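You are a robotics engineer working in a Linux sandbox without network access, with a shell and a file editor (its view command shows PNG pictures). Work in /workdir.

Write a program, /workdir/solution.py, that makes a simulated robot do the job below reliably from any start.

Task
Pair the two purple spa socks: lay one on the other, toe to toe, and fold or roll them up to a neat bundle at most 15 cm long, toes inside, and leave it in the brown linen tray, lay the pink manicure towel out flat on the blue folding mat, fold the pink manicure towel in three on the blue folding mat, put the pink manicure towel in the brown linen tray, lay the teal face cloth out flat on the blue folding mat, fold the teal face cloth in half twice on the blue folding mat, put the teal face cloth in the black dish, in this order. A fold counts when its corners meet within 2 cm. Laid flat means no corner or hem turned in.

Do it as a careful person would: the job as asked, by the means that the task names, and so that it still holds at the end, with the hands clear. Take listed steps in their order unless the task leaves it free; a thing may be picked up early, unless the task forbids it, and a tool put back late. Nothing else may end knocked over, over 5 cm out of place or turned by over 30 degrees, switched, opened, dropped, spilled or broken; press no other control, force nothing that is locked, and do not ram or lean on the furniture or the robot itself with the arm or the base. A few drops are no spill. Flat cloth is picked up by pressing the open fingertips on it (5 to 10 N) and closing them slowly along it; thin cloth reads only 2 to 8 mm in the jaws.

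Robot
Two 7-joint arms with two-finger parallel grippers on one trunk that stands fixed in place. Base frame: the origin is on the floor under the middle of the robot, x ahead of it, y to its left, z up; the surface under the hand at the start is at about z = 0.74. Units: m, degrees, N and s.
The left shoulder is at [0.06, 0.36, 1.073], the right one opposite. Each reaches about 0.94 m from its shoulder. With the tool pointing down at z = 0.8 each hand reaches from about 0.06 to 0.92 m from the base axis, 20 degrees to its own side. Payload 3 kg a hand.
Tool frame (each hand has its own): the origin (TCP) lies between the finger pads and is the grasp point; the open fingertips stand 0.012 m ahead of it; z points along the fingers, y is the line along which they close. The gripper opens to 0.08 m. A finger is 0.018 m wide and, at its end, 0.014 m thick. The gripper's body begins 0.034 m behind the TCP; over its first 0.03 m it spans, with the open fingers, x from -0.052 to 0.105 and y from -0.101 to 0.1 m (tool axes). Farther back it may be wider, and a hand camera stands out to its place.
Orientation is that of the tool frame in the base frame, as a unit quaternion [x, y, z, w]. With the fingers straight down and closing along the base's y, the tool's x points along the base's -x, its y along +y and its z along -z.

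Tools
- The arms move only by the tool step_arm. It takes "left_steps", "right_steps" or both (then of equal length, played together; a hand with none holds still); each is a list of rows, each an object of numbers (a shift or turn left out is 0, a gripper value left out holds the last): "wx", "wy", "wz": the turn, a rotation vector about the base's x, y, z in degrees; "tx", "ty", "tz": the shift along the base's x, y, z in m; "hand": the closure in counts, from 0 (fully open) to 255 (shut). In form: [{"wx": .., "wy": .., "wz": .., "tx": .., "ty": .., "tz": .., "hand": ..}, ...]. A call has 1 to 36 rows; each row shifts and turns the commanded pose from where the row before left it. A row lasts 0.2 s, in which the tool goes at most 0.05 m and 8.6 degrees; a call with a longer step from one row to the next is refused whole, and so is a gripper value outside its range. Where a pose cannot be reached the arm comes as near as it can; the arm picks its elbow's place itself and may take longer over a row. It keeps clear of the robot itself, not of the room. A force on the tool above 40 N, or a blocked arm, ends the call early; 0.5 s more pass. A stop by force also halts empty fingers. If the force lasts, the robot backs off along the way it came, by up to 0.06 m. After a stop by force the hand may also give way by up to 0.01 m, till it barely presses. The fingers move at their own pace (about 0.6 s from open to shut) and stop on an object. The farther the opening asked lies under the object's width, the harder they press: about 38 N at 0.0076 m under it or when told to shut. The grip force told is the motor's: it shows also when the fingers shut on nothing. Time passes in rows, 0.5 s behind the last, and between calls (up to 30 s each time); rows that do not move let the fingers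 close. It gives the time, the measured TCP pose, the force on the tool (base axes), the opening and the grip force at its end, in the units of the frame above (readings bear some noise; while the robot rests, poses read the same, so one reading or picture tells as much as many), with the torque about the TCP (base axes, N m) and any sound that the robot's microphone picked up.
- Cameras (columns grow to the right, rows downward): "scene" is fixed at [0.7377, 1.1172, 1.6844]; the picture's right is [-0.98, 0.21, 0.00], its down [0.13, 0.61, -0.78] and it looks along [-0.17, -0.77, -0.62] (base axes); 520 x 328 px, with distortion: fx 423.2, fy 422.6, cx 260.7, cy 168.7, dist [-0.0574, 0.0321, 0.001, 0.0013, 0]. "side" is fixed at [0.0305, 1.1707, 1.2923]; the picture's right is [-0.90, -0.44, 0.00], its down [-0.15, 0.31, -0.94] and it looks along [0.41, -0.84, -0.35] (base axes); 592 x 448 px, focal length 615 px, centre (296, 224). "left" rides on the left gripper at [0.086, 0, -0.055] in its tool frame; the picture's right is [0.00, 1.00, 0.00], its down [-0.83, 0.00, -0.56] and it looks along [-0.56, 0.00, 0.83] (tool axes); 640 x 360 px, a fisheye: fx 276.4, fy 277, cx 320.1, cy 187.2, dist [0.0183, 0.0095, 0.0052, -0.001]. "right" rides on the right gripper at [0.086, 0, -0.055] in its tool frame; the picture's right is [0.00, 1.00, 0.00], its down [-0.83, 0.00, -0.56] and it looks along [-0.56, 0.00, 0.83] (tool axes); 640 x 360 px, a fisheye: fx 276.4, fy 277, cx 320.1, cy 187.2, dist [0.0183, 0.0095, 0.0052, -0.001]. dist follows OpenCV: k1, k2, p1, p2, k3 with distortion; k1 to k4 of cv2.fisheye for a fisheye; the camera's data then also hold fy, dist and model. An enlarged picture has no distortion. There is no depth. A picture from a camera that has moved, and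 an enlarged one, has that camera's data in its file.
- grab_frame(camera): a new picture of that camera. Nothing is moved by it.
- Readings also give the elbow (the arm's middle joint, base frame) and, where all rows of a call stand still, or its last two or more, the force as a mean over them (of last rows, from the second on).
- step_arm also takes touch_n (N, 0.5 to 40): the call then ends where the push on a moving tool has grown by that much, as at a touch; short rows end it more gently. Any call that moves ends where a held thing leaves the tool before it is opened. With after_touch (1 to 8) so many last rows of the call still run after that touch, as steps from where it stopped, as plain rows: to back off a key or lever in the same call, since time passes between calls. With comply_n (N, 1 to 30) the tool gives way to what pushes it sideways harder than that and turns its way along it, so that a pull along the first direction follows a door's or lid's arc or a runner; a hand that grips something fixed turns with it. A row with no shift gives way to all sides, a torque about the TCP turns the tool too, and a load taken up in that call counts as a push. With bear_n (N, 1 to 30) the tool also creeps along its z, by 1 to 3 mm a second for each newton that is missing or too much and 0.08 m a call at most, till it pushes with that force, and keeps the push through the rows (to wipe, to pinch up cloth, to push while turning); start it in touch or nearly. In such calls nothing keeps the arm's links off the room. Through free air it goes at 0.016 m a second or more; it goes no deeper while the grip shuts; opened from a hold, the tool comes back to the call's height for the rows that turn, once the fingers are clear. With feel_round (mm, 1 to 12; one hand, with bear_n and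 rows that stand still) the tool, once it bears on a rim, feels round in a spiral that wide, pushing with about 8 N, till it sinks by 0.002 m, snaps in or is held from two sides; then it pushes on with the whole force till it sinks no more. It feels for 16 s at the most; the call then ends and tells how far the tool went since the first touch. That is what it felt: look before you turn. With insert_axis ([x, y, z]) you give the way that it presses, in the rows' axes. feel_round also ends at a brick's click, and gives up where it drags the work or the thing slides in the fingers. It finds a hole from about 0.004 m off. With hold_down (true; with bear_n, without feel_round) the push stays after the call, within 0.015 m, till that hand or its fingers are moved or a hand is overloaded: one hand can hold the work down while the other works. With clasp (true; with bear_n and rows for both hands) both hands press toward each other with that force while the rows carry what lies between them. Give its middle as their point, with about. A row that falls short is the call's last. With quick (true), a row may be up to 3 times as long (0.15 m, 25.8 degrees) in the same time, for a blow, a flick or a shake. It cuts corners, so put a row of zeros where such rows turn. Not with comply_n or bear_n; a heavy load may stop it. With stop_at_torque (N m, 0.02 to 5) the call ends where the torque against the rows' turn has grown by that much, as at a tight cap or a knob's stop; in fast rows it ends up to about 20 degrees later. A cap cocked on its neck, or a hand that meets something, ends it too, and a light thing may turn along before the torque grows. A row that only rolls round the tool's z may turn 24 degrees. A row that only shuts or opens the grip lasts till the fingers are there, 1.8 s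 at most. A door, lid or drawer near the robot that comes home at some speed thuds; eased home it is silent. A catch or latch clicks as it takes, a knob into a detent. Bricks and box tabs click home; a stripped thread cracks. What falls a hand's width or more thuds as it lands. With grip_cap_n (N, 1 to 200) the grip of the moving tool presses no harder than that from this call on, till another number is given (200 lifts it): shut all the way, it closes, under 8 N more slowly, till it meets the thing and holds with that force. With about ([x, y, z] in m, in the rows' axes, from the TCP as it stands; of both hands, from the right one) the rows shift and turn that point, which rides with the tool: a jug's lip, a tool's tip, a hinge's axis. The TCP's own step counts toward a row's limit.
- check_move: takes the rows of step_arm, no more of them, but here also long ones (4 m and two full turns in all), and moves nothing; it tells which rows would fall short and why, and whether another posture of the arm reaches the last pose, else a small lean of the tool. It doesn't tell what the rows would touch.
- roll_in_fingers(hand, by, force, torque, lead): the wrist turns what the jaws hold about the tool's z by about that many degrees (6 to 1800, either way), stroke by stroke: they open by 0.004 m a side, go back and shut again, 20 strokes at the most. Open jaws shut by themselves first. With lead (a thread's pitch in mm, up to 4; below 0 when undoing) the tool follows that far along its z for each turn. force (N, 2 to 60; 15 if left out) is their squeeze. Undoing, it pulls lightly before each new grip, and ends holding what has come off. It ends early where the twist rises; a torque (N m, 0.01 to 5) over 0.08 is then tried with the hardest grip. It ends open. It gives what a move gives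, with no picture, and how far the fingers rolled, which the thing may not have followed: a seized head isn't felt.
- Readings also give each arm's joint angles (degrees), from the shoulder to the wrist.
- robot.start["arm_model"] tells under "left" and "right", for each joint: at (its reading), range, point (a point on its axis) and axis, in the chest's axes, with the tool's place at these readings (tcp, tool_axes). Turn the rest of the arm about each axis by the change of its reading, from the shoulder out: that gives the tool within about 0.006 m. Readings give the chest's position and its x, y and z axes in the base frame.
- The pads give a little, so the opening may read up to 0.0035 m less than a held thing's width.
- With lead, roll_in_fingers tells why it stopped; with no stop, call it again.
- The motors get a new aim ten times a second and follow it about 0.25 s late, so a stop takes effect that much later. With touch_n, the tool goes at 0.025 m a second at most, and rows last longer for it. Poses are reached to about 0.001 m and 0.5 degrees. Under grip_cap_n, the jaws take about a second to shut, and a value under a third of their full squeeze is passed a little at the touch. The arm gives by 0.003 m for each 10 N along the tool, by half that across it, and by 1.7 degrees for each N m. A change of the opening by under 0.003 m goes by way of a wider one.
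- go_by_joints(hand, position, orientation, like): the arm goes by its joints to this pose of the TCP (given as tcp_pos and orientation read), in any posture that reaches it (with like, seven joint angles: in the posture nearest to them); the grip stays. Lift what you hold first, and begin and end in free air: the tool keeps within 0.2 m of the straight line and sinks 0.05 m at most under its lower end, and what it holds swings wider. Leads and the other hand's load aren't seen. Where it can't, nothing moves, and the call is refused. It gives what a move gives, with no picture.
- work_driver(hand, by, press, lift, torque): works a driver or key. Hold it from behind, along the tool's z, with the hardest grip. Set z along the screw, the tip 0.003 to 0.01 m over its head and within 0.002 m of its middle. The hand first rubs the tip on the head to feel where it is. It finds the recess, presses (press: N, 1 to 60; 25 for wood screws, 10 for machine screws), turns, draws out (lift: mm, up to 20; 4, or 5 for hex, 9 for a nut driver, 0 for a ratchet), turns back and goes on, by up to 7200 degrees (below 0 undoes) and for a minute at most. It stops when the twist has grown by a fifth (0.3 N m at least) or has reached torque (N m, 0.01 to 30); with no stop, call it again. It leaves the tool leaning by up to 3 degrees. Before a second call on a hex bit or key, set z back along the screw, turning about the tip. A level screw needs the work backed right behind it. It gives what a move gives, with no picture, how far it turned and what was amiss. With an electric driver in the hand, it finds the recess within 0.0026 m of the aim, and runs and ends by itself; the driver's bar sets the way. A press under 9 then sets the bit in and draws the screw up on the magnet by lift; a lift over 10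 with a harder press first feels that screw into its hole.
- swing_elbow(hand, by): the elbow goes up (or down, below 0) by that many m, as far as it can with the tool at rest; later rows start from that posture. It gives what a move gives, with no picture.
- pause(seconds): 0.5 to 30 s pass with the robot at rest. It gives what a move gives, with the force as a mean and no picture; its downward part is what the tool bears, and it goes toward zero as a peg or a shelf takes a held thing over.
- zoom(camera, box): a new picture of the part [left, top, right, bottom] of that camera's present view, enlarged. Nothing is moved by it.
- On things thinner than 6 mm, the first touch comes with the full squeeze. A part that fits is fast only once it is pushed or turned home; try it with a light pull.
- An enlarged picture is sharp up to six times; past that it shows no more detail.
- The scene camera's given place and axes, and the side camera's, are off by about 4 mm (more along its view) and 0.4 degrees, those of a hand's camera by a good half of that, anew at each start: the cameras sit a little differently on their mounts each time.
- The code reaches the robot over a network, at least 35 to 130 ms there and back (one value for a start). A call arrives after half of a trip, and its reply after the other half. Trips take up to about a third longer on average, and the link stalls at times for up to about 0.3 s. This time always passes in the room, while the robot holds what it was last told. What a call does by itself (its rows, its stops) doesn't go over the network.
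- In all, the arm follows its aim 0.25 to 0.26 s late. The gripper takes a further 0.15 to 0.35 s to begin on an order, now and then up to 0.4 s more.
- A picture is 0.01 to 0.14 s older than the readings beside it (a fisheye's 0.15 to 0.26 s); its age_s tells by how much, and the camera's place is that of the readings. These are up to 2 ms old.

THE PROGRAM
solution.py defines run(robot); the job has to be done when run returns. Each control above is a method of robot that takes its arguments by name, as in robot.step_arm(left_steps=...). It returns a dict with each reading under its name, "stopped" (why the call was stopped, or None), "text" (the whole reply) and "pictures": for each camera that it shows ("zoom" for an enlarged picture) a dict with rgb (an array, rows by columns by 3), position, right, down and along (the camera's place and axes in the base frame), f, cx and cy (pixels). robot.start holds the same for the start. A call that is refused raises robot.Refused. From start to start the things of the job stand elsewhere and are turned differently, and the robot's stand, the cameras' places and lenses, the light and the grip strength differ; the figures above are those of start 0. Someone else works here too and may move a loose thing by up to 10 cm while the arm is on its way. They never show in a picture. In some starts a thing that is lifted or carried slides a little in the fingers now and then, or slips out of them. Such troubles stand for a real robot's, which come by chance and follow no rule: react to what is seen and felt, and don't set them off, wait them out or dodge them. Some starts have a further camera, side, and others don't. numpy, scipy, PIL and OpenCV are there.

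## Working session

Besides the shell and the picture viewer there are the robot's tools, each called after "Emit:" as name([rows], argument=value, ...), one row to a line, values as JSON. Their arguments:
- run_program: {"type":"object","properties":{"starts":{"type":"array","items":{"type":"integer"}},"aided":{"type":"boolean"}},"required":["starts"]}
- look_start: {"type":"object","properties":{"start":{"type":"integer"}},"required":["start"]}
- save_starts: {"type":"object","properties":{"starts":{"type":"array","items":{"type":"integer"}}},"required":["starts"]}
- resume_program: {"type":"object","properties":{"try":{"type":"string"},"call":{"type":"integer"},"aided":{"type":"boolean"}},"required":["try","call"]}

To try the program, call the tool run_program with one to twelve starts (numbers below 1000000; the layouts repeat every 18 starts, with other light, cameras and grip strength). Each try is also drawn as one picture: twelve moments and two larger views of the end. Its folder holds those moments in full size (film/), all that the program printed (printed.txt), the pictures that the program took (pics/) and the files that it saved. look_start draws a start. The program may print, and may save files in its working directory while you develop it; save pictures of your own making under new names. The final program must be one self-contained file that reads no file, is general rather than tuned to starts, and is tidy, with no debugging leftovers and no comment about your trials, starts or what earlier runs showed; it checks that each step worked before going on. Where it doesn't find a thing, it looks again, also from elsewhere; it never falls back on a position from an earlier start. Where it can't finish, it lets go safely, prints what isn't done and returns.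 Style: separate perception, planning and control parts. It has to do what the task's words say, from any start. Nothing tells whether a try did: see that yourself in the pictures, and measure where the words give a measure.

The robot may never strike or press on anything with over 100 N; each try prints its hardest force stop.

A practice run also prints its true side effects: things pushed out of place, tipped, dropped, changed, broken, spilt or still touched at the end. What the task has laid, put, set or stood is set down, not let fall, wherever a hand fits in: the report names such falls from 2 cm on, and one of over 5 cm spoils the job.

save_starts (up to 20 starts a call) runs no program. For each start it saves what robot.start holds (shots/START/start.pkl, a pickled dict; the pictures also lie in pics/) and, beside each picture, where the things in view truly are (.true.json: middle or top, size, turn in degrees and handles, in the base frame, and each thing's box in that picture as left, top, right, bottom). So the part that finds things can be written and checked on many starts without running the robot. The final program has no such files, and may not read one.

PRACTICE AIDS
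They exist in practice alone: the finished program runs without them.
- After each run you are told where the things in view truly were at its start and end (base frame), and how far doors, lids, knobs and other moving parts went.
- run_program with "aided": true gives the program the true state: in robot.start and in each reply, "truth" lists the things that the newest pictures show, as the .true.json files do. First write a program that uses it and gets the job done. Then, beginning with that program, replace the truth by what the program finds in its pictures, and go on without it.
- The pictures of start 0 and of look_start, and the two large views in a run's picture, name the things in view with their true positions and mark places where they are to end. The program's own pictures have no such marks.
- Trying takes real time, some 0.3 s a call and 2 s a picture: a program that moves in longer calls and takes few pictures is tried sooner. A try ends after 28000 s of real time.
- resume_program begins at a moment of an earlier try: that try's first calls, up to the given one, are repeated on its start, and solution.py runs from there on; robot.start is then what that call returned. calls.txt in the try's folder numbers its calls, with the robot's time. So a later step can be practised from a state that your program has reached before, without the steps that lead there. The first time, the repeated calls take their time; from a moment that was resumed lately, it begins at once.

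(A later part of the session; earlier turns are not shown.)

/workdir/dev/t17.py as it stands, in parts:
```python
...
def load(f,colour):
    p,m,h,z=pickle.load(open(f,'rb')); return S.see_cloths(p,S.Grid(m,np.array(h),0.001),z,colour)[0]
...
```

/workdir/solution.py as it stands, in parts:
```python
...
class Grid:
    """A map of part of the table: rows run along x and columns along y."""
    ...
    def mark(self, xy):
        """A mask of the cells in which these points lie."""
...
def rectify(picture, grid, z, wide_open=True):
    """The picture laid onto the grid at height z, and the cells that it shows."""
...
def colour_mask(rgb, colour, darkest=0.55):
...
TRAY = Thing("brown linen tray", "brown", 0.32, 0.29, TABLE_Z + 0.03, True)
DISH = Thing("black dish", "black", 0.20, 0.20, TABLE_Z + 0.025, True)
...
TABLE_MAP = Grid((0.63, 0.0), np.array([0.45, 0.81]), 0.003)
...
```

```bash
cd /workdir/runs; for s in 1 3 5 9 13 15 17; do echo "== $s"; grep -E "CYCLE|FIRST|PROBE|FLAP|stowed \[|clearance|displacement black|Trace|Unfin|Error" 015_start$s/log.txt | cut -c1-230 | sed -E 's/\.0([],])/\1/g; s/\|[0-9]+s//; s/.tol.: 0.04, .cap.: 800, .spying.: 1,//'; done
```

```text
== 1
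[8] CYCLE 0 { 'bite2': 0.06, 'nudge': 2, 'probes': [(12, 0), (-12, 0)]}
[183] FIRST 0 [[3, 6], [-1, 7]]
[207] PROBE 0 2.0 asked [12.  0.] ends [[11, 2], [8, -3]] outline [[5, -2], [2, 0], [-1, -2], [7, 2]]
[207] FLAP 0 [[14, 8], [7, 3]] misfit 0.0100 [0.0055 0.001  0.01   0.0055] stray 0.0088 top 0.7517 0.7597
[228] FLAP 0 [[3, 7], [-1, 1]] misfit 0.0100 [0.0007 0.0024 0.01   0.0033] stray 0.0060 top 0.7524 0.7588
[251] FLAP 0 [[-1, 4], [0, -0]] misfit 0.0086 [-0.0002  0.0029  0.0086  0.0022] stray 0.0049 top 0.7531 0.7584
[272] FIRST 1 [[5, 9], [9, -9]]
[291] PROBE 1 2.0 asked [-12.   0.] ends [[-11, -3], [-8, 1]] outline [[-5, -0], [-6, -1], [-10, -0], [-9, 0]]
[291] FLAP 1 [[-6, 6], [1, -9]] misfit 0.0047 [-0.0035 -0.0023 -0.004   0.0047] stray 0.0025 top 0.7652 0.7717
[312] FLAP 1 [[-6, 5], [1, -9]] misfit 0.0055 [-0.0028 -0.0013 -0.0036  0.0055] stray 0.0027 top 0.7640 0.7706
[330] FLAP 1 [[-7, 6], [0, -8]] misfit 0.0044 [-0.0035 -0.002  -0.0041  0.0044] stray 0.0027 top 0.7656 0.7722
[348] FLAP 1 [[-6, 5], [1, -8]] misfit 0.0054 [-0.0033 -0.0018 -0.0036  0.0054] stray 0.0026 top 0.7644 0.7714
[354] clearance -0.4590053278873222
[371] displacement black [-0.003  0.006] gain 2.8
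[384] stowed [-0.0057 -0.0016  0.0042 -0.0038] stray 0.0064 off [0.0096 0.0016]
[386] clearance 0.019916006106701648
[386] CYCLE 1 { 'bite2': 0.045, 'nudge': 1, 'probes': [(0, 12), (0, -12)], 'spy': 0}
[536] FIRST 0 [[-6, -4], [-2, -6]]
[559] PROBE 0 1.0 asked [ 0. 12.] ends [[0, 1], [-1, 1]] outline [[0, 1], [-1, 0], [-1, 0], [-1, -0]]
[559] FLAP 0 [[-6, -3], [-3, -5]] misfit 0.0086 [0.0086 0.0043 0.008  0.0009] stray 0.0039 top 0.7527 0.7586
[582] FIRST 1 [[4, 2], [10, -7]]
[601] PROBE 1 1.0 asked [  0. -12.] ends [[-1, -0], [-2, 2]] outline [[-0, -1], [0, -1], [-0, -0], [-1, 0]]
[601] FLAP 1 [[3, 1], [8, -5]] misfit 0.0056 [-0.0014  0.0008 -0.0052  0.0056] stray 0.0034 top 0.7664 0.7759
[615] FLAP 1 [[4, 2], [9, -5]] misfit 0.0065 [-0.0009  0.0009 -0.0056  0.0065] stray 0.0033 top 0.7661 0.7757
[634] FLAP 1 [[3, 2], [8, -5]] misfit 0.0061 [-0.0015  0.0008 -0.0058  0.0061] stray 0.0032 top 0.7663 0.7761
[652] FLAP 1 [[3, 2], [9, -5]] misfit 0.0061 [-0.0014  0.0005 -0.0058  0.0061] stray 0.0032 top 0.7669 0.7765
[656] clearance -0.4901915870349417
[673] displacement black [-0.003  0.   ] gain 3.0
[686] stowed [ 0.0003 -0.0011 -0.0005  0.0055] stray 0.0059 off [-0.0009  0.006 ]
[688] clearance 0.025973466054797
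== 3
[9] CYCLE 0 { 'bite2': 0.045, 'nudge': 1, 'probes': [(-12, 0), (0, 12)]}
[218] FIRST 0 [[8, 2], [-16, 0]]
[240] PROBE 0 1.0 asked [-12.   0.] ends [[0, 0], [-0, 0]] outline [[-1, 0], [-1, 1], [1, -1], [-1, -1]]
[240] FLAP 0 [[9, 3], [-16, 1]] misfit 0.0099 [0.009  0.0024 0.0063 0.0009] stray 0.0099 top 0.7556 0.7661
[263] FLAP 0 [[9, 2], [-16, -1]] misfit 0.0099 [0.0093 0.002  0.0065 0.0012] stray 0.0099 top 0.7556 0.7665
[286] FLAP 0 [[9, 3], [-18, 2]] misfit 0.0101 [0.0087 0.0022 0.0061 0.001 ] stray 0.0101 top 0.7558 0.7664
[311] FLAP 0 [[3, 0], [-6, -1]] misfit 0.0103 [ 0.0049 -0.0011  0.0103  0.0006] stray 0.0071 top 0.7550 0.7649
[333] FIRST 1 [[0, 9], [5, -2]]
[351] PROBE 1 1.0 asked [ 0. 12.] ends [[0, -0], [-1, 2]] outline [[3, -1], [1, -1], [-0, 1], [1, 1]]
[351] FLAP 1 [[0, 9], [5, -0]] misfit 0.0065 [-0.0065  0.0017 -0.0007  0.0043] stray 0.0025 top 0.7669 0.7926
[370] FLAP 1 [[1, 9], [4, -0]] misfit 0.0064 [-0.0064  0.0018 -0.0004  0.0048] stray 0.0025 top 0.7662 0.7855
[390] FLAP 1 [[1, 10], [5, -2]] misfit 0.0068 [-0.0068  0.0016 -0.0004  0.0044] stray 0.0024 top 0.7670 0.7873
[410] FLAP 1 [[1, 9], [4, -0]] misfit 0.0069 [-0.0069  0.0016 -0.0003  0.0044] stray 0.0025 top 0.7670 0.7867
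[420] clearance -0.38039151711161184
[437] displacement black [-0.117 -0.12 ] gain 117.8
[451] stowed [-0.0009 -0.0041 -0.0022 -0.0025] stray 0.0042 off [ 0.1096 -0.1228]
[454] clearance -0.09342617202030407
[472] displacement black [0.003 0.003] gain 2.0
[483] stowed [-0.0093 -0.0127 -0.0094 -0.0115] stray 0.0133 off [-0.0114  0.0043]
[486] clearance 0.0263191105771126
== 5
[8] CYCLE 0 { 'bite2': 0.06, 'nudge': 3.5, 'probes': [(0, 12), (0, -12)]}
[165] FIRST 0 [[-11, -3], [-16, -4]]
[186] PROBE 0 3.5 asked [ 0. 12.] ends [[2, 5], [-1, 5]] outline [[-0, 8], [-2, 5], [-0, 2], [0, -1]]
[186] FLAP 0 [[-9, 2], [-17, 0]] misfit 0.0107 [0.0035 0.0024 0.0107 0.0009] stray 0.0095 top 0.7538 0.7618
[210] FLAP 0 [[-5, 3], [-3, -4]] misfit 0.0096 [ 0.0024 -0.0011  0.0096 -0.0006] stray 0.0067 top 0.7528 0.7596
[230] FIRST 1 [[-13, 1], [2, -2]]
[247] PROBE 1 3.5 asked [  0. -12.] ends [[-1, -8], [1, -7]] outline [[1, -10], [0, -2], [-1, -5], [-0, -6]]
[247] FLAP 1 [[-14, -7], [3, -9]] misfit 0.0102 [ 0.0034 -0.0031  0.0037  0.0053] stray 0.0102 top 0.7655 0.7765
[266] FLAP 1 [[-6, -0], [2, -3]] misfit 0.0111 [ 0.0012 -0.0013  0.0035  0.007 ] stray 0.0111 top 0.7645 0.7807
[274] clearance -0.47305560104943933
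[292] displacement black [-0.111 -0.12 ] gain 90.8
[303] stowed [-0.0082 -0.0081 -0.0049 -0.003 ] stray 0.0128 off [ 0.1611 -0.0619]
[306] clearance -0.12421784713072913
[324] displacement black [-0.069 -0.12 ] gain 39.5
[335] stowed [-0.02   -0.0058 -0.0029  0.0034] stray 0.0157 off [ 0.1501 -0.0298]
[338] clearance -0.11349137658435886
[382] stowed [-0.047  -0.0308 -0.0028  0.0221] stray 0.0216 off [ 0.1291 -0.1301]
[572] FLAP 0 [[0, -2], [-12, -4]] misfit 0.0059 [0.0043 0.0001 0.0037 0.0018] stray 0.0059 top 0.7536 0.7632
[591] FLAP 0 [[2, 0], [-3, -3]] misfit 0.0061 [ 0.0021 -0.0012  0.0061  0.0028] stray 0.0055 top 0.7520 0.7597
[612] FLAP 1 [[-8, 3], [-10, 4]] misfit 0.0064 [-0.0064 -0.0042  0.0011  0.0045] stray 0.0030 top 0.7657 0.7777
[628] FLAP 1 [[-3, 0], [-2, 1]] misfit 0.0060 [-0.0054 -0.006   0.0023  0.0041] stray 0.0024 top 0.7651 0.7731
[632] clearance -0.4633990171580682
[650] displacement black [-0.12 -0.12] gain 86.1
[663] stowed [-0.0168 -0.0099 -0.0084 -0.0015] stray 0.0081 off [ 0.1495 -0.0696]
[666] clearance -0.11013783110042571
[684] displacement black [-0.066 -0.12 ] gain 49.8
[695] stowed [-0.0141 -0.0124 -0.011   0.0055] stray 0.0068 off [ 0.1456 -0.0269]
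[698] clearance -0.10832061432578513
[738] stowed [-0.0258 -0.0062  0.0222  0.0342] stray 0.0226 off [0.0449 0.0516]
[761] Traceback (most recent call last):
    note('CYCLE',cycle,dict(V)); t.perform(); note('RESULT done',_D['T'])
    raise Unfinished("the " + thing.name + " could not be found")
<run_path>.Unfinished: the black dish could not be found
== 9
[8] CYCLE 0 { 'bite2': 0.045, 'nudge': 2, 'probes': [(0, -12), (12, 0)]}
[172] FIRST 0 [[0, -2], [3, -1]]
[193] PROBE 0 2.0 asked [  0. -12.] ends [[0, 1], [-0, 0]] outline [[-1, 1], [-2, -0], [-1, -1], [-1, -0]]
[193] FLAP 0 [[0, -2], [3, -1]] misfit 0.0087 [0.0087 0.003  0.0075 0.002 ] stray 0.0029 top 0.7566 0.7684
[212] FIRST 1 [[7, 14], [3, 7]]
[231] PROBE 1 2.0 asked [12.  0.] ends [[-0, 0], [-2, 1]] outline [[0, -0], [1, -1], [-2, 1], [-1, 1]]
[231] FLAP 1 [[7, 15], [1, 8]] misfit 0.0101 [-0.0044 -0.0008  0.0012  0.0101] stray 0.0072 top 0.7682 0.7830
[248] FLAP 1 [[6, 14], [3, 6]] misfit 0.0105 [-0.0042 -0.001   0.0006  0.0105] stray 0.0072 top 0.7684 0.7840
[265] FLAP 1 [[6, 15], [1, 8]] misfit 0.0101 [-0.005  -0.0012  0.0008  0.0101] stray 0.0071 top 0.7688 0.7827
[288] FLAP 1 [[-0, 2], [4, -5]] misfit 0.0127 [-0.0025 -0.0004 -0.0024  0.0127] stray 0.0064 top 0.7680 0.7844
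[296] clearance -0.39333681039226087
[312] displacement black [0.087 0.024] gain 94.4
[322] stowed [-0.0233 -0.0001  0.0017 -0.0027] stray 0.0070 off [-0.0107  0.0871]
[325] clearance -0.0555885600218996
[343] stowed [-0.0083 -0.0063 -0.0068  0.0017] stray 0.0125 off [-0.001   0.0075]
[345] clearance 0.017892992912508926
[345] CYCLE 1 { 'bite2': 0.06, 'nudge': 1, 'probes': [(-12, 0), (0, 12)], 'spy': 0}
[549] FIRST 0 [[8, 2], [2, -6]]
[570] PROBE 0 1.0 asked [-12.   0.] ends [[-1, 0], [-1, -0]] outline [[-2, 0], [-1, -0], [-3, -1], [-1, 0]]
[570] FLAP 0 [[7, 2], [1, -6]] misfit 0.0109 [ 0.0109  0.0007 -0.0001  0.0051] stray 0.0043 top 0.7553 0.7626
[593] FLAP 0 [[8, 3], [1, -6]] misfit 0.0110 [ 0.011   0.0013 -0.0004  0.0054] stray 0.0049 top 0.7551 0.7625
[614] FLAP 0 [[9, 5], [1, -6]] misfit 0.0108 [ 0.0108  0.0013 -0.0005  0.0056] stray 0.0050 top 0.7551 0.7626
[635] FLAP 0 [[10, 5], [1, -6]] misfit 0.0102 [ 0.0102  0.0005 -0.0013  0.0054] stray 0.0055 top 0.7562 0.7639
[666] FIRST 1 [[10, 11], [5, 4]]
[680] PROBE 1 1.0 asked [ 0. 12.] ends [[0, -0], [-2, 1]] outline [[-1, -1], [1, -1], [-1, 0], [0, 1]]
[680] FLAP 1 [[11, 11], [3, 6]] misfit 0.0092 [-0.0062 -0.0045  0.001   0.0092] stray 0.0053 top 0.7693 0.7793
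[697] FLAP 1 [[10, 12], [4, 6]] misfit 0.0092 [-0.0058 -0.0044  0.0007  0.0092] stray 0.0052 top 0.7691 0.7791
[710] FLAP 1 [[11, 11], [4, 5]] misfit 0.0097 [-0.0051 -0.0038  0.0012  0.0097] stray 0.0055 top 0.7679 0.7782
[728] FLAP 1 [[11, 11], [5, 6]] misfit 0.0091 [-0.0054 -0.004   0.0006  0.0091] stray 0.0054 top 0.7684 0.7788
[731] clearance -0.39307570204841646
[749] displacement black [0.084 0.024] gain 90.9
[761] stowed [-0.0078 -0.0036  0.0047 -0.0005] stray 0.0116 off [-0.0056  0.0854]
[779] clearance -0.051706892315257644
[797] stowed [-0.0215 -0.0129 -0.0026 -0.0098] stray 0.0129 off [0.0028 0.0119]
[800] clearance 0.02238573582248471
== 13
[8] CYCLE 0 { 'bite2': 0.06, 'nudge': 1, 'probes': [(12, 0), (-12, 0)]}
[133] FIRST 0 [[1, 3], [-2, -5]]
[155] PROBE 0 1.0 asked [12.  0.] ends [[1, 1], [1, 0]] outline [[-1, 0], [-2, -0], [-1, 0], [-1, -1]]
[155] FLAP 0 [[2, 4], [-2, -5]] misfit 0.0126 [ 0.0126  0.0012  0.0073 -0.0021] stray 0.0046 top 0.7544 0.7656
[177] FIRST 1 [[6, 5], [5, -1]]
[196] PROBE 1 1.0 asked [-12.   0.] ends [[-0, 1], [-1, 0]] outline [[1, 1], [0, 1], [-1, 0], [-1, 1]]
[196] FLAP 1 [[5, 6], [5, -1]] misfit 0.0099 [-0.0001  0.0004 -0.0003  0.0099] stray 0.0036 top 0.7665 0.7811
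[210] FLAP 1 [[5, 5], [5, -1]] misfit 0.0095 [-0.0006  0.0001 -0.      0.0095] stray 0.0034 top 0.7668 0.7830
[228] FLAP 1 [[4, 6], [5, -1]] misfit 0.0094 [-0.0004  0.0001 -0.0003  0.0094] stray 0.0037 top 0.7665 0.7804
[241] FLAP 1 [[5, 6], [5, -1]] misfit 0.0096 [-0.0004  0.0001 -0.0003  0.0096] stray 0.0036 top 0.7664 0.7803
[250] clearance -0.4667332448930432
[267] displacement black [-0.12 -0.12] gain 97.9
[279] stowed [-0.0059 -0.008   0.0036 -0.003 ] stray 0.0055 off [ 0.1344 -0.1024]
[282] clearance -0.10662396352624078
[300] displacement black [0. 0.] gain 0.0
[312] stowed [-0.0291 -0.0097 -0.006  -0.002 ] stray 0.0090 off [ 0.0022 -0.0006]
[315] clearance 0.024356518558368456
[315] CYCLE 1 { 'bite2': 0.045, 'nudge': 3.5, 'probes': [(0, 12), (0, -12)], 'spy': 0}
[518] FLAP 0 None misfit 0.0074 [0.0047 0.0009 0.0074 0.0013] stray 0.0044 top 0.7531 0.7809
[541] FLAP 0 [[5, -0], [-2, -3]] misfit 0.0061 [ 0.0039  0.0054  0.0061 -0.0044] stray 0.0033 top 0.7524 0.7757
[562] FIRST 1 [[4, 3], [21, -11]]
[581] PROBE 1 3.5 asked [  0. -12.] ends [[-4, -10], [0, -9]] outline [[-2, -2], [2, 1], [1, -4], [-5, -10]]
[581] FLAP 1 [[0, -7], [21, -19]] misfit 0.0148 [ 0.0134 -0.0003 -0.0027  0.0106] stray 0.0148 top 0.7682 0.7792
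[599] FLAP 1 [[3, 7], [12, -7]] misfit 0.0152 [ 0.0103 -0.0056 -0.0119  0.0129] stray 0.0152 top 0.7692 0.7803
[618] FLAP 1 [[1, 8], [6, -4]] misfit 0.0160 [ 0.0106 -0.0075 -0.0122  0.012 ] stray 0.0160 top 0.7689 0.7805
[637] FLAP 1 [[0, 8], [5, -5]] misfit 0.0156 [ 0.0105 -0.0074 -0.0114  0.0115] stray 0.0156 top 0.7690 0.7801
[641] clearance -0.44269737536353504
[658] displacement black [-0.105 -0.12 ] gain 91.2
[671] stowed [-0.009  -0.0024 -0.0057  0.0011] stray 0.0133 off [ 0.1353 -0.0893]
[674] clearance -0.10506165685304722
[693] displacement black [0.003 0.003] gain 3.3
[704] stowed [-0.0282 -0.0036 -0.0023 -0.0104] stray 0.0129 off [-0.0019 -0.0086]
[707] clearance 0.02154338384554945
== 15
[9] CYCLE 0 { 'bite2': 0.045, 'nudge': 3.5, 'probes': [(-12, 0), (0, 12)]}
[139] FIRST 0 [[-9, -2], [7, -11]]
[159] PROBE 0 3.5 asked [-12.   0.] ends [[-5, 2], [-9, -0]] outline [[2, 0], [-6, -2], [-12, -1], [3, 2]]
[159] FLAP 0 [[-14, -1], [-2, -11]] misfit 0.0047 [ 0.0036 -0.0047  0.0003 -0.0016] stray 0.0033 top 0.7572 0.7636
[181] FLAP 0 [[1, 7], [-2, -7]] misfit 0.0047 [ 0.0045 -0.0033  0.0047 -0.0002] stray 0.0024 top 0.7546 0.7589
[203] FLAP 0 [[1, 6], [-2, -8]] misfit 0.0047 [ 0.0042 -0.0025  0.0047 -0.0001] stray 0.0025 top 0.7539 0.7582
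[223] FLAP 0 [[-1, 5], [-1, -8]] misfit 0.0036 [ 0.0036 -0.0021  0.0033 -0.0006] stray 0.0027 top 0.7545 0.7591
[245] FIRST 1 [[1, -2], [13, -3]]
[269] PROBE 1 3.5 asked [ 0. 12.] ends [[4, 14], [-5, 9]] outline [[3, 5], [-3, 4], [-3, 13], [2, 10]]
[269] FLAP 1 [[5, 11], [8, 6]] misfit 0.0042 [-0.0023  0.0015  0.0042 -0.0012] stray 0.0038 top 0.7694 0.7804
[287] FLAP 1 [[-2, 3], [4, 0]] misfit 0.0068 [0.0006 0.0005 0.0027 0.0008] stray 0.0068 top 0.7691 0.7827
[297] clearance -0.3986521824545265
[314] displacement black [0.12  0.015] gain 85.5
[333] stowed [-0.0218 -0.0162  0.0033  0.0067] stray 0.0110 off [-0.0503  0.1211]
[336] clearance -0.08797173182214957
[347] stowed [-0.0181 -0.0156  0.0018  0.0142] stray 0.0122 off [-0.0502  0.1223]
[350] clearance -0.09387041900532606
[361] stowed [-0.0164 -0.0159  0.0016  0.0169] stray 0.0121 off [-0.0501  0.1218]
[364] clearance -0.09478050717687808
[376] stowed [-0.0169 -0.0165  0.0011  0.0158] stray 0.0122 off [-0.0499  0.1211]
[378] clearance -0.09360637878219466
[390] stowed [-0.0163 -0.0156  0.0018  0.0164] stray 0.0122 off [-0.0506  0.1224]
[784] Traceback (most recent call last):
    note('CYCLE',cycle,dict(V)); t.perform(); note('RESULT done',_D['T'])
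    raise Unfinished("the %s would not lie flat" % linen.name)
<run_path>.Unfinished: the teal face cloth would not lie flat
== 17
[8] CYCLE 0 { 'bite2': 0.06, 'nudge': 2, 'probes': [(0, 12), (0, -12)]}
[164] FIRST 0 [[-1, -0], [1, -4]]
[186] PROBE 0 2.0 asked [ 0. 12.] ends [[1, 1], [1, -0]] outline [[-1, 1], [-1, -1], [-1, -1], [-2, -1]]
[186] FLAP 0 [[0, 1], [2, -4]] misfit 0.0057 [ 0.0057 -0.0015  0.0016  0.0011] stray 0.0030 top 0.7551 0.7653
[206] FIRST 1 [[12, 4], [15, -1]]
[223] PROBE 1 2.0 asked [  0. -12.] ends [[-1, -0], [-1, 1]] outline [[-0, -1], [1, 0], [-0, 0], [0, 1]]
[223] FLAP 1 [[11, 4], [14, 0]] misfit 0.0072 [-0.003   0.0007  0.0006  0.0072] stray 0.0019 top 0.7685 0.7965
[241] FLAP 1 [[12, 4], [15, 0]] misfit 0.0075 [-0.0027  0.0008  0.0011  0.0075] stray 0.0021 top 0.7678 0.7787
[259] FLAP 1 [[11, 3], [14, 0]] misfit 0.0071 [-0.0027  0.0007  0.0009  0.0071] stray 0.0023 top 0.7681 0.7792
[276] FLAP 1 [[11, 4], [14, 0]] misfit 0.0071 [-0.0031  0.0004  0.0005  0.0071] stray 0.0021 top 0.7688 0.7799
[285] clearance -0.4440472730057657
[301] displacement black [0.099 0.036] gain 108.5
[313] stowed [-0.0224 -0.0051 -0.0082  0.0036] stray 0.0062 off [-0.0082  0.1046]
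[316] clearance -0.06784203594874447
[330] displacement black [-0.003  0.012] gain 2.4
[340] stowed [-0.0079 -0.0003  0.0041  0.0062] stray 0.0100 off [-0.0066  0.0021]
[342] clearance 0.027395538359767185
[342] CYCLE 1 { 'bite2': 0.045, 'nudge': 1, 'probes': [(12, 0), (-12, 0)], 'spy': 0}
[483] FIRST 0 [[-2, 0], [-30, 0]]
[504] PROBE 0 1.0 asked [12.  0.] ends [[-1, -0], [-1, -0]] outline [[-1, 0], [-2, -1], [-1, -0], [-0, -0]]
[504] FLAP 0 [[-2, 0], [-31, -0]] misfit 0.0163 [ 0.0067  0.0163  0.002  -0.0036] stray 0.0065 top 0.7544 0.7625
[526] FLAP 0 [[-0, 2], [-31, -0]] misfit 0.0161 [ 0.0054  0.0161  0.0015 -0.0039] stray 0.0064 top 0.7553 0.7635
[554] FLAP 0 [[0, 2], [-14, -3]] misfit 0.0061 [0.0059 0.0017 0.0044 0.    ] stray 0.0061 top 0.7545 0.7625
[575] FLAP 0 [[-1, 2], [-14, -3]] misfit 0.0057 [ 0.0057  0.0016  0.0041 -0.    ] stray 0.0057 top 0.7546 0.7625
[597] FIRST 1 [[2, 2], [15, -10]]
[614] PROBE 1 1.0 asked [-12.   0.] ends [[0, 1], [-4, 4]] outline [[3, -0], [-1, 0], [-1, 0], [-0, 1]]
[614] FLAP 1 [[2, 2], [11, -6]] misfit 0.0073 [ 0.0022  0.0009 -0.0031  0.0053] stray 0.0073 top 0.7673 0.7837
[632] FLAP 1 [[2, 2], [10, -6]] misfit 0.0074 [ 0.0026  0.0013 -0.0026  0.0058] stray 0.0074 top 0.7665 0.7832
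[647] FLAP 1 [[2, 3], [10, -5]] misfit 0.0072 [ 0.002   0.001  -0.0029  0.0054] stray 0.0072 top 0.7673 0.7835
[664] FLAP 1 [[1, 2], [10, -5]] misfit 0.0074 [ 0.0024  0.001  -0.003   0.0056] stray 0.0074 top 0.7673 0.7845
[668] clearance -0.4316347571081543
[684] displacement black [0.105 0.036] gain 111.7
[697] stowed [-0.0107 -0.0115 -0.0122 -0.0018] stray 0.0061 off [-0.0028  0.1254]
[699] clearance -0.09966899431146167
[714] displacement black [-0.009  0.018] gain 8.3
[724] stowed [-0.0138 -0.0057  0.0029  0.0096] stray 0.0072 off [-0.0135 -0.0202]
[749] Traceback (most recent call last):
    note('CYCLE',cycle,dict(V)); t.perform(); note('RESULT done',_D['T'])
    raise Unfinished("the " + thing.name + " could not be found")
<run_path>.Unfinished: the black dish could not be found
```

```bash
cd /workdir/runs; for s in 0 2 7 10 16; do echo "== $s"; grep -E "FLAP|stowed \[|clearance|displacement|Trace|Unfin|Error|bundle [0-9]|half [0-9]|stopped|lag|no option|lay out|off place" 015_start$s/log.txt | cut -c1-150 | sed -E 's/\.0([],])/\1/g; s/\|[0-9]+s//; s/([0-9]\.[0-9]{3})[0-9]+/\1/g; s/ top .*//'; done
```

```text
== 0
[82] half 0.217 0.101
[102] bundle 1 0.116 0.109 0.135 0.774 0.778
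[105] clearance -0.716
[128] bundle 1 0.119 0.092 0.128 0.787 0.792
[132] clearance -0.384
[147] displacement brown [0. 0.] gain 0.0
[157] bundle 1 0.119 0.101 0.126 0.790 0.796
[160] clearance 0.045
[259] lag {'left': array([ 0.003,  0.023, -0.012]), 'right': array([ 0.   , -0.001, -0.   ])} {'left': (array([ 0.38, -0.24,  1.12,  0.  , 22.  
[570] stopped: stopped in row 16 (left hand): the held thing left the tool; the commanded pose is now the measured one
[723] off place [ 0.002 -0.001] 0.026
[750] FLAP 0 [[-8, -0], [-3, -2]] misfit 0.010 [ 0.010  0.002 -0.001  0.005] stray 0.006
[777] FLAP 0 [[-3, 1], [-1, -2]] misfit 0.006 [ 0.006  0.002  -0.001   0.005 ] stray 0.005
[803] lag {'left': array([-0.   ,  0.041, -0.001]), 'right': array([-0.001, -0.001, -0.001])} {'left': (array([  0.55,  -0.07,   1.05,   0.  , -
[810] FLAP 1 [[12, -5], [7, -17]] misfit 0.011 [ 0.011  0.004 -0.003  0.000] stray 0.005
[835] FLAP 1 [[11, -5], [8, -18]] misfit 0.011 [ 0.011  0.001 -0.005 -0.000] stray 0.005
[860] FLAP 1 [[11, -5], [7, -18]] misfit 0.012 [ 0.012   0.001 -0.006 -0.000] stray 0.005
[883] FLAP 1 [[11, -5], [8, -18]] misfit 0.011 [ 0.011  0.001 -0.006 -0.000] stray 0.005
[887] clearance -0.402
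[902] displacement brown [0. 0.] gain 0.0
== 2
[89] half 0.221 0.093
[109] bundle 1 0.117 0.104 0.137 0.780 0.791
[111] clearance -0.682
[134] bundle 1 0.112 0.098 0.123 0.794 0.801
[138] clearance -0.276
[153] displacement brown [0. 0.] gain 0.0
[163] bundle 1 0.118 0.089 0.124 0.798 0.806
[165] clearance 0.047
[432] off place [0.006  0.003] 0.027
[457] FLAP 0 [[-5, 3], [4, -3]] misfit 0.010 [ 0.010 -0.003  -0.000  0.005] stray 0.005
[487] FLAP 1 [[10, -6], [8, -22]] misfit 0.010 [ 0.010  0.001 -0.000 -0.006] stray 0.007
[510] FLAP 1 [[10, -6], [8, -24]] misfit 0.008 [ 0.008 -0.001 -0.005 -0.006] stray 0.006
[534] FLAP 1 [[3, -1], [2, -13]] misfit 0.005 [ 0.002 -0.005 -0.005 -0.004 ] stray 0.004
[556] FLAP 1 [[3, -1], [2, -15]] misfit 0.005 [ 0.004 -0.005 -0.005 -0.003] stray 0.003
[560] clearance -0.333
[575] displacement brown [0.    0.006] gain 1.1
[586] stowed [-0.002  -0.001  0.000  0.005] stray 0.003 off [-0.010  0.007]
[588] clearance 0.010
[812] off place [0.018  0.006] 0.028
[841] FLAP 0 [[-8, -7], [2, -5]] misfit 0.006 [ 0.006  0.004  0.004 -0.003] stray 0.002
[864] FLAP 0 [[2, -0], [-1, -1]] misfit 0.009 [ 0.005  0.002  0.009  -0.000] stray 0.005
[884] FLAP 1 [[10, 9], [16, 0]] misfit 0.004 [-0.001  0.001 -0.002  0.004] stray 0.004
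[901] FLAP 1 [[9, 9], [16, 0]] misfit 0.006 [-0.000 -0.000 -0.003  0.006] stray 0.004
== 7
[85] half 0.230 0.104
[102] bundle 1 0.118 0.108 0.134 0.777 0.787
[105] clearance -0.717
[136] bundle 1 0.125 0.096 0.129 0.793 0.798
[139] clearance -0.305
[154] displacement brown [-0.003  0.   ] gain 1.4
[164] bundle 1 0.129 0.089 0.134 0.800 0.808
[166] clearance 0.048
[545] off place [-0.006  -0.000] 0.019
[572] FLAP 0 [[-29, -2], [-2, 2]] misfit 0.009 [-0.001 -0.002  0.000  0.009] stray 0.004
[597] FLAP 0 [[-26, 0], [-1, 0]] misfit 0.011 [-0.003 -0.003 -0.000  0.011] stray 0.005
[623] FLAP 0 [[-4, 3], [-1, 1]] misfit 0.003 [-0.003  -0.000 -0.      0.003] stray 0.003
[652] FLAP 1 [[-7, 1], [8, -8]] misfit 0.008 [ 0.008 -0.003 -0.004 -0.000] stray 0.004
[658] displacement pink [0.018 0.   ] gain 20.2
[675] FLAP 1 [[-8, 1], [6, -8]] misfit 0.007 [ 0.007 -0.005 -0.004 -0.000] stray 0.004
[681] displacement pink [0.018 0.   ] gain 15.8
[698] FLAP 1 [[-8, 2], [7, -8]] misfit 0.006 [ 0.006 -0.005 -0.005 -0.001] stray 0.005
[704] displacement pink [0.021 0.   ] gain 18.0
[721] FLAP 1 [[-8, 2], [6, -7]] misfit 0.007 [ 0.007 -0.005 -0.004 -0.000] stray 0.004
[724] clearance -0.365
[739] displacement brown [0.003 0.   ] gain 2.8
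[750] stowed [-0.001 -0.002   0.001 -0.003] stray 0.005 off [-0.010  0.001]
[752] clearance 0.018
[843] off place [-0.007 -0.002] 0.017
[870] FLAP 0 [[1, 10], [0, 1]] misfit 0.013 [ 0.013  0.002  0.004 -0.004] stray 0.006
[891] FLAP 0 [[1, 8], [-0, -3]] misfit 0.010 [ 0.010  0.003  0.000 -0.001] stray 0.005
== 10
[87] half 0.224 0.105
[108] bundle 1 0.126 0.106 0.134 0.775 0.782
[110] clearance -0.729
[135] bundle 1 0.122 0.095 0.127 0.790 0.794
[138] clearance -0.332
[154] displacement brown [0. 0.] gain 0.0
[166] bundle 1 0.113 0.111 0.129 0.786 0.794
[168] clearance 0.041
[255] stopped: stopped in row 4 (right hand): the arm was blocked; the commanded pose is now the measured one
[475] off place [-0.009 -0.006 ] 0.016
[501] FLAP 0 [[-1, -2], [-8, 1]] misfit 0.010 [ 0.01    0.001 -0.     -0.002] stray 0.004
[525] FLAP 0 [[-1, -2], [-1, -2]] misfit 0.009 [ 0.009 -0.002   0.     -0.001] stray 0.004
[553] FLAP 1 [[15, -1], [14, -17]] misfit 0.015 [ 0.015 -0.004 -0.003  0.001] stray 0.004
[577] FLAP 1 [[15, -2], [12, -16]] misfit 0.013 [ 0.013 -0.003 -0.004  0.001] stray 0.003
[583] displacement pink [ 0.015 -0.003] gain 27.3
[600] FLAP 1 [[15, -2], [12, -16]] misfit 0.013 [ 0.013 -0.003 -0.004  0.001] stray 0.003
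[606] displacement pink [ 0.018 -0.003] gain 27.3
[624] FLAP 1 [[14, -3], [12, -16]] misfit 0.012 [ 0.012 -0.003 -0.005   0.000] stray 0.003
[627] clearance -0.404
[644] displacement brown [0.    0.003] gain 0.9
[656] stowed [ 0.000 -0.000 -0.002  0.006 ] stray 0.003 off [-0.005 -0.000]
[658] clearance 0.016
[787] off place [-0.016 -0.000] 0.012
[817] FLAP 0 [[-2, 7], [-7, 3]] misfit 0.012 [ 0.008 -0.000  0.012  0.002] stray 0.004
[839] FLAP 0 [[-2, 8], [-8, 2]] misfit 0.010 [ 0.007 -0.002  0.010  0.001] stray 0.005
[863] FLAP 0 [[-0, 6], [-3, -2]] misfit 0.006 [ 0.005 -0.000  0.006  0.002] stray 0.004
[886] FLAP 1 [[15, -1], [20, -3]] misfit 0.004 [-0.001  0.001  0.001  0.004] stray 0.002
[904] FLAP 1 [[15, -1], [19, -3]] misfit 0.006 [-0.000  0.001  0.000  0.006] stray 0.002
== 16
[79] half 0.225 0.097
[99] bundle 1 0.123 0.102 0.133 0.777 0.785
[102] clearance -0.717
[124] bundle 1 0.113 0.109 0.129 0.790 0.794
[128] clearance -0.403
[144] displacement brown [0.003 0.003] gain 7.7
[155] bundle 1 0.113 0.110 0.133 0.792 0.796
[157] clearance 0.029
[287] lag {'left': array([-0.   ,  0.024, -0.01 ]), 'right': array([ 0.   , -0.001, -0.001])} {'left': (array([   0.59,   -0.28,    1.12, -180. 
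[471] off place [-0.009  -0.001] 0.017
[502] FLAP 0 [[5, -3], [-7, -5]] misfit 0.008 [ 0.008  0.006 -0.003 -0.002] stray 0.003
[522] FLAP 0 [[0, 0], [-2, -3]] misfit 0.003 [ 0.003  0.002 -0.003 -0.001] stray 0.003
[547] lag {'left': array([-0.001,  0.09 ,  0.002]), 'right': array([-0.001, -0.   , -0.001])} {'left': (array([  0.56,  -0.12,   1.05,   0.  , -
[556] FLAP 1 [[-7, 14], [-16, 8]] misfit 0.005 [ 0.005  0.001  0.002  -0.002] stray 0.004
[577] FLAP 1 [[-8, 13], [-15, 7]] misfit 0.005 [ 0.005   0.001  0.001  -0.001] stray 0.004
[598] FLAP 1 [[-7, 13], [-17, 8]] misfit 0.006 [ 0.006   0.001  0.002 -0.000] stray 0.004
[619] FLAP 1 [[-9, 13], [-17, 7]] misfit 0.005 [ 0.005   0.001  0.001  -0.000] stray 0.004
[623] clearance -0.359
[638] displacement brown [0. 0.] gain 0.0
[650] stowed [-0.008 -0.002 -0.001  0.001] stray 0.005 off [-0.011 -0.004]
```

```bash
cd /workdir/runs; grep -h -E "rub " 015_start{1,9,17,5}/log.txt | sed -E "s/array//g; s/\|[0-9]+s//; s/[()']//g; s/ +/ /g" | cut -c1-170 | head -44; echo; grep -h -E "rubbed" 015_start{1,9}/log.txt | sed -E "s/array//g; s/\|[0-9]+s//; s/[()']//g; s/ +/ /g" | cut -c1-170 | head -24
```

```text
[197] rub {left: [ 0.3446, -0.0817, 0.7655], 2.6, [-0. , -0.012], right: [ 0.5445, -0.0869, 0.7652], 1.8, [-0. , -0.012]} 0.0
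[218] rub {left: [ 0.3487, -0.0891, 0.7657], 2.5, [0.0056, 0.0068], right: [ 0.5413, -0.0986, 0.7657], 2.5, [0.0059, 0.0142]} 0.0
[242] rub {left: [ 0.3495, -0.0799, 0.7654], 2.4, [ 0.0042, -0.0006], right: [ 0.5431, -0.0867, 0.7654], 2.1, [0.0043, 0.0026]} 0.0
[284] rub {right: [ 0.3753, -0.0634, 0.7741], 1.6, [ 0.012, -0. ]} 0.0
[608] rub {right: [ 0.3436, -0.0717, 0.787 ], 0.8, [0.0057, 0.0019]} -2.3
[276] rub {right: [ 0.3319, -0.0658, 0.7744], 1.6, [ 0.0037, -0.0112]} 2.7
[672] rub {right: [ 0.3679, -0.0616, 0.7879], 0.7, [-0. , 0.012]} 0.0
[703] rub {right: [ 0.3706, -0.0612, 0.7877], 1.1, [ 0.0073, -0.0086]} 2.8
[538] rub {left: [ 0.3307, -0.0613, 0.7677], 0.8, [-0.0004, -0.0313], right: [ 0.5261, -0.0763, 0.7676], 1.4, [ 0.0018, -0.0001]} 0.0
[607] rub {right: [ 0.3446, -0.0693, 0.7825], 0.9, [ 0.012, -0. ]} 0.0
[639] rub {right: [ 0.3473, -0.069 , 0.7872], 0.9, [0.0061, 0.0016]} -4.1
[177] rub {left: [ 0.3143, -0.0674, 0.7647], 3.9, [-0.012, -0. ], right: [ 0.5047, -0.0791, 0.7646], 3.5, [-0.012, -0. ]} 0.0
[196] rub {left: [ 0.3104, -0.0685, 0.7655], 2.4, [ 0.0007, -0.0171], right: [ 0.4994, -0.0822, 0.7652], 3.2, [ 0.0013, -0.0094]} 0.0
[240] rub {right: [ 0.3369, -0.0644, 0.7725], 2.3, [-0. , -0.012]} -0.0
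[258] rub {right: [ 0.3391, -0.075 , 0.7718], 3.6, [-0.0051, 0.0083]} -7.6
[535] rub {left: [0.3535, 0.0946, 0.7601], 1.8, [-0.035 , -0.0014], right: [ 0.3609, -0.1027, 0.76 ], 3.4, [-0.035 , -0.0014]} 0.0
[582] rub {left: [ 0.3221, -0.0771, 0.7651], 2.7, [-0.0028, -0.0125], right: [ 0.5212, -0.0856, 0.7646], 4.1, [-0.0023, 0.0004]} 0.0
[621] rub {right: [ 0.3536, -0.0661, 0.7729], 2.5, [-0.0093, -0.0037]} 0.9

[198] rubbed {left: [ 0.3447, -0.0938, 0.7653], [-1.0, 1.4, 0.5], right: [ 0.5442, -0.099 , 0.7649], [0.9, 0.1, 2.5]}
[220] rubbed {left: [ 0.3546, -0.0822, 0.7664], [-1.3, -0.1, 2.1], right: [ 0.5459, -0.0854, 0.7645], [1.1, -2.5, 3.7]}
[243] rubbed {left: [ 0.3534, -0.0804, 0.7662], [-0.6, -0.1, 0.8], right: [ 0.5458, -0.0846, 0.7649], [-1.8, -2.4, 2.6]}
[285] rubbed {right: [ 0.3865, -0.0633, 0.7735], [-1.0, 0.3, 1.0]}
[609] rubbed {right: [ 0.3494, -0.0694, 0.7858], [0.0, 0.1, 0.5]}
[277] rubbed {right: [ 0.3358, -0.077 , 0.7735], [-0.3, 2.0, 1.0]}
[674] rubbed {right: [ 0.3685, -0.0496, 0.7862], [-0.6, -0.6, -1.0]}
[704] rubbed {right: [ 0.3774, -0.0702, 0.7861], [0.6, -0.8, -0.2]}
```

```bash
cd /workdir/dev; cat > t19.py <<'EOF'
import sys,glob,pickle,re,numpy as np,cv2
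sys.path.insert(0,'/workdir'); import solution as S
from solution import *
S.note=lambda *a:None
ims=[]
for s in (1,3,5,9,13,15):
    f=sorted(glob.glob('/workdir/runs/015_start%d/d*_nearblack.pkl'%s))[0]; p,pts=pickle.load(open(f,'rb'))
    g=Grid(pts.mean(0),0.36,0.003); rgb,seen=rectify(p,g,DISH.z,False); m=colour_mask(rgb,'black')&seen
    a=rgb.copy(); a[~seen]//=3; b=a.copy(); b[m]=(255,0,0); cs=cv2.findContours(g.mark(pts[:,:2]),0,1)[0]; cv2.drawContours(b,cs,-1,(0,255,0),1)
    ims.append(np.hstack([cv2.resize(p['rgb'],(426,240)),a,b]))
cv2.imwrite('/workdir/v/a.png',np.vstack([np.hstack(ims[i:i+2]) for i in range(0,6,2)])[...,::-1])
EOF
python3 t19.py
```

```text
(no output)
```

View /workdir/v/a.png

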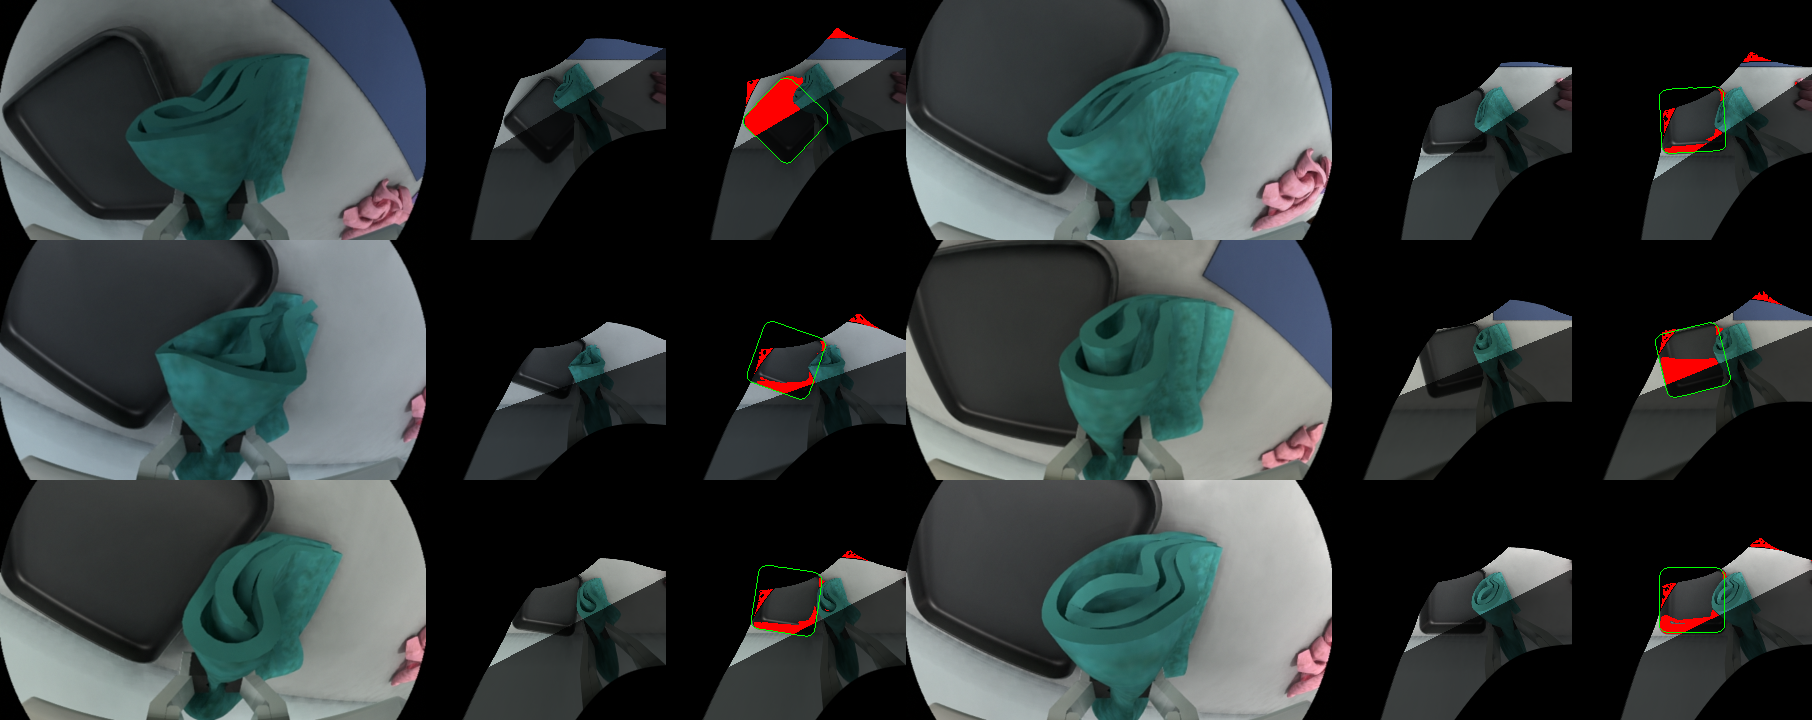

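```bash
cd /workdir/dev; cat > t20.py <<'EOF'
import sys,glob,pickle,re,numpy as np,cv2
sys.path.insert(0,'/workdir'); import solution as S
from solution import *
S.note=lambda *a:None
ims=[]
for s,th in ((16,TRAY),(5,DISH),(17,DISH)):
    fs=sorted(glob.glob('/workdir/runs/015_start%d/d*.pkl'%s)); k=max(i for i,f in enumerate(fs) if 'wide' not in f); p=pickle.load(open(fs[k+1],'rb'))
    rgb,seen=rectify(p,TABLE_MAP,th.z); m=colour_mask(rgb,th.colour)&seen; b=rgb.copy(); b[m]=(255,0,0)
    ims.append(np.hstack([cv2.resize(p['rgb'],(533,300)),rgb[:,:300],b[:,:300]]))
cv2.imwrite('/workdir/v/b.png',np.vstack(ims)[...,::-1])
EOF
python3 t20.py; python3 vc.py '015_start1,015_start3,015_start9,015_start13,015_start17,015_start5' teal 'stowed' 0.13 260 7
```

```text
(1040, 1820, 3)
```

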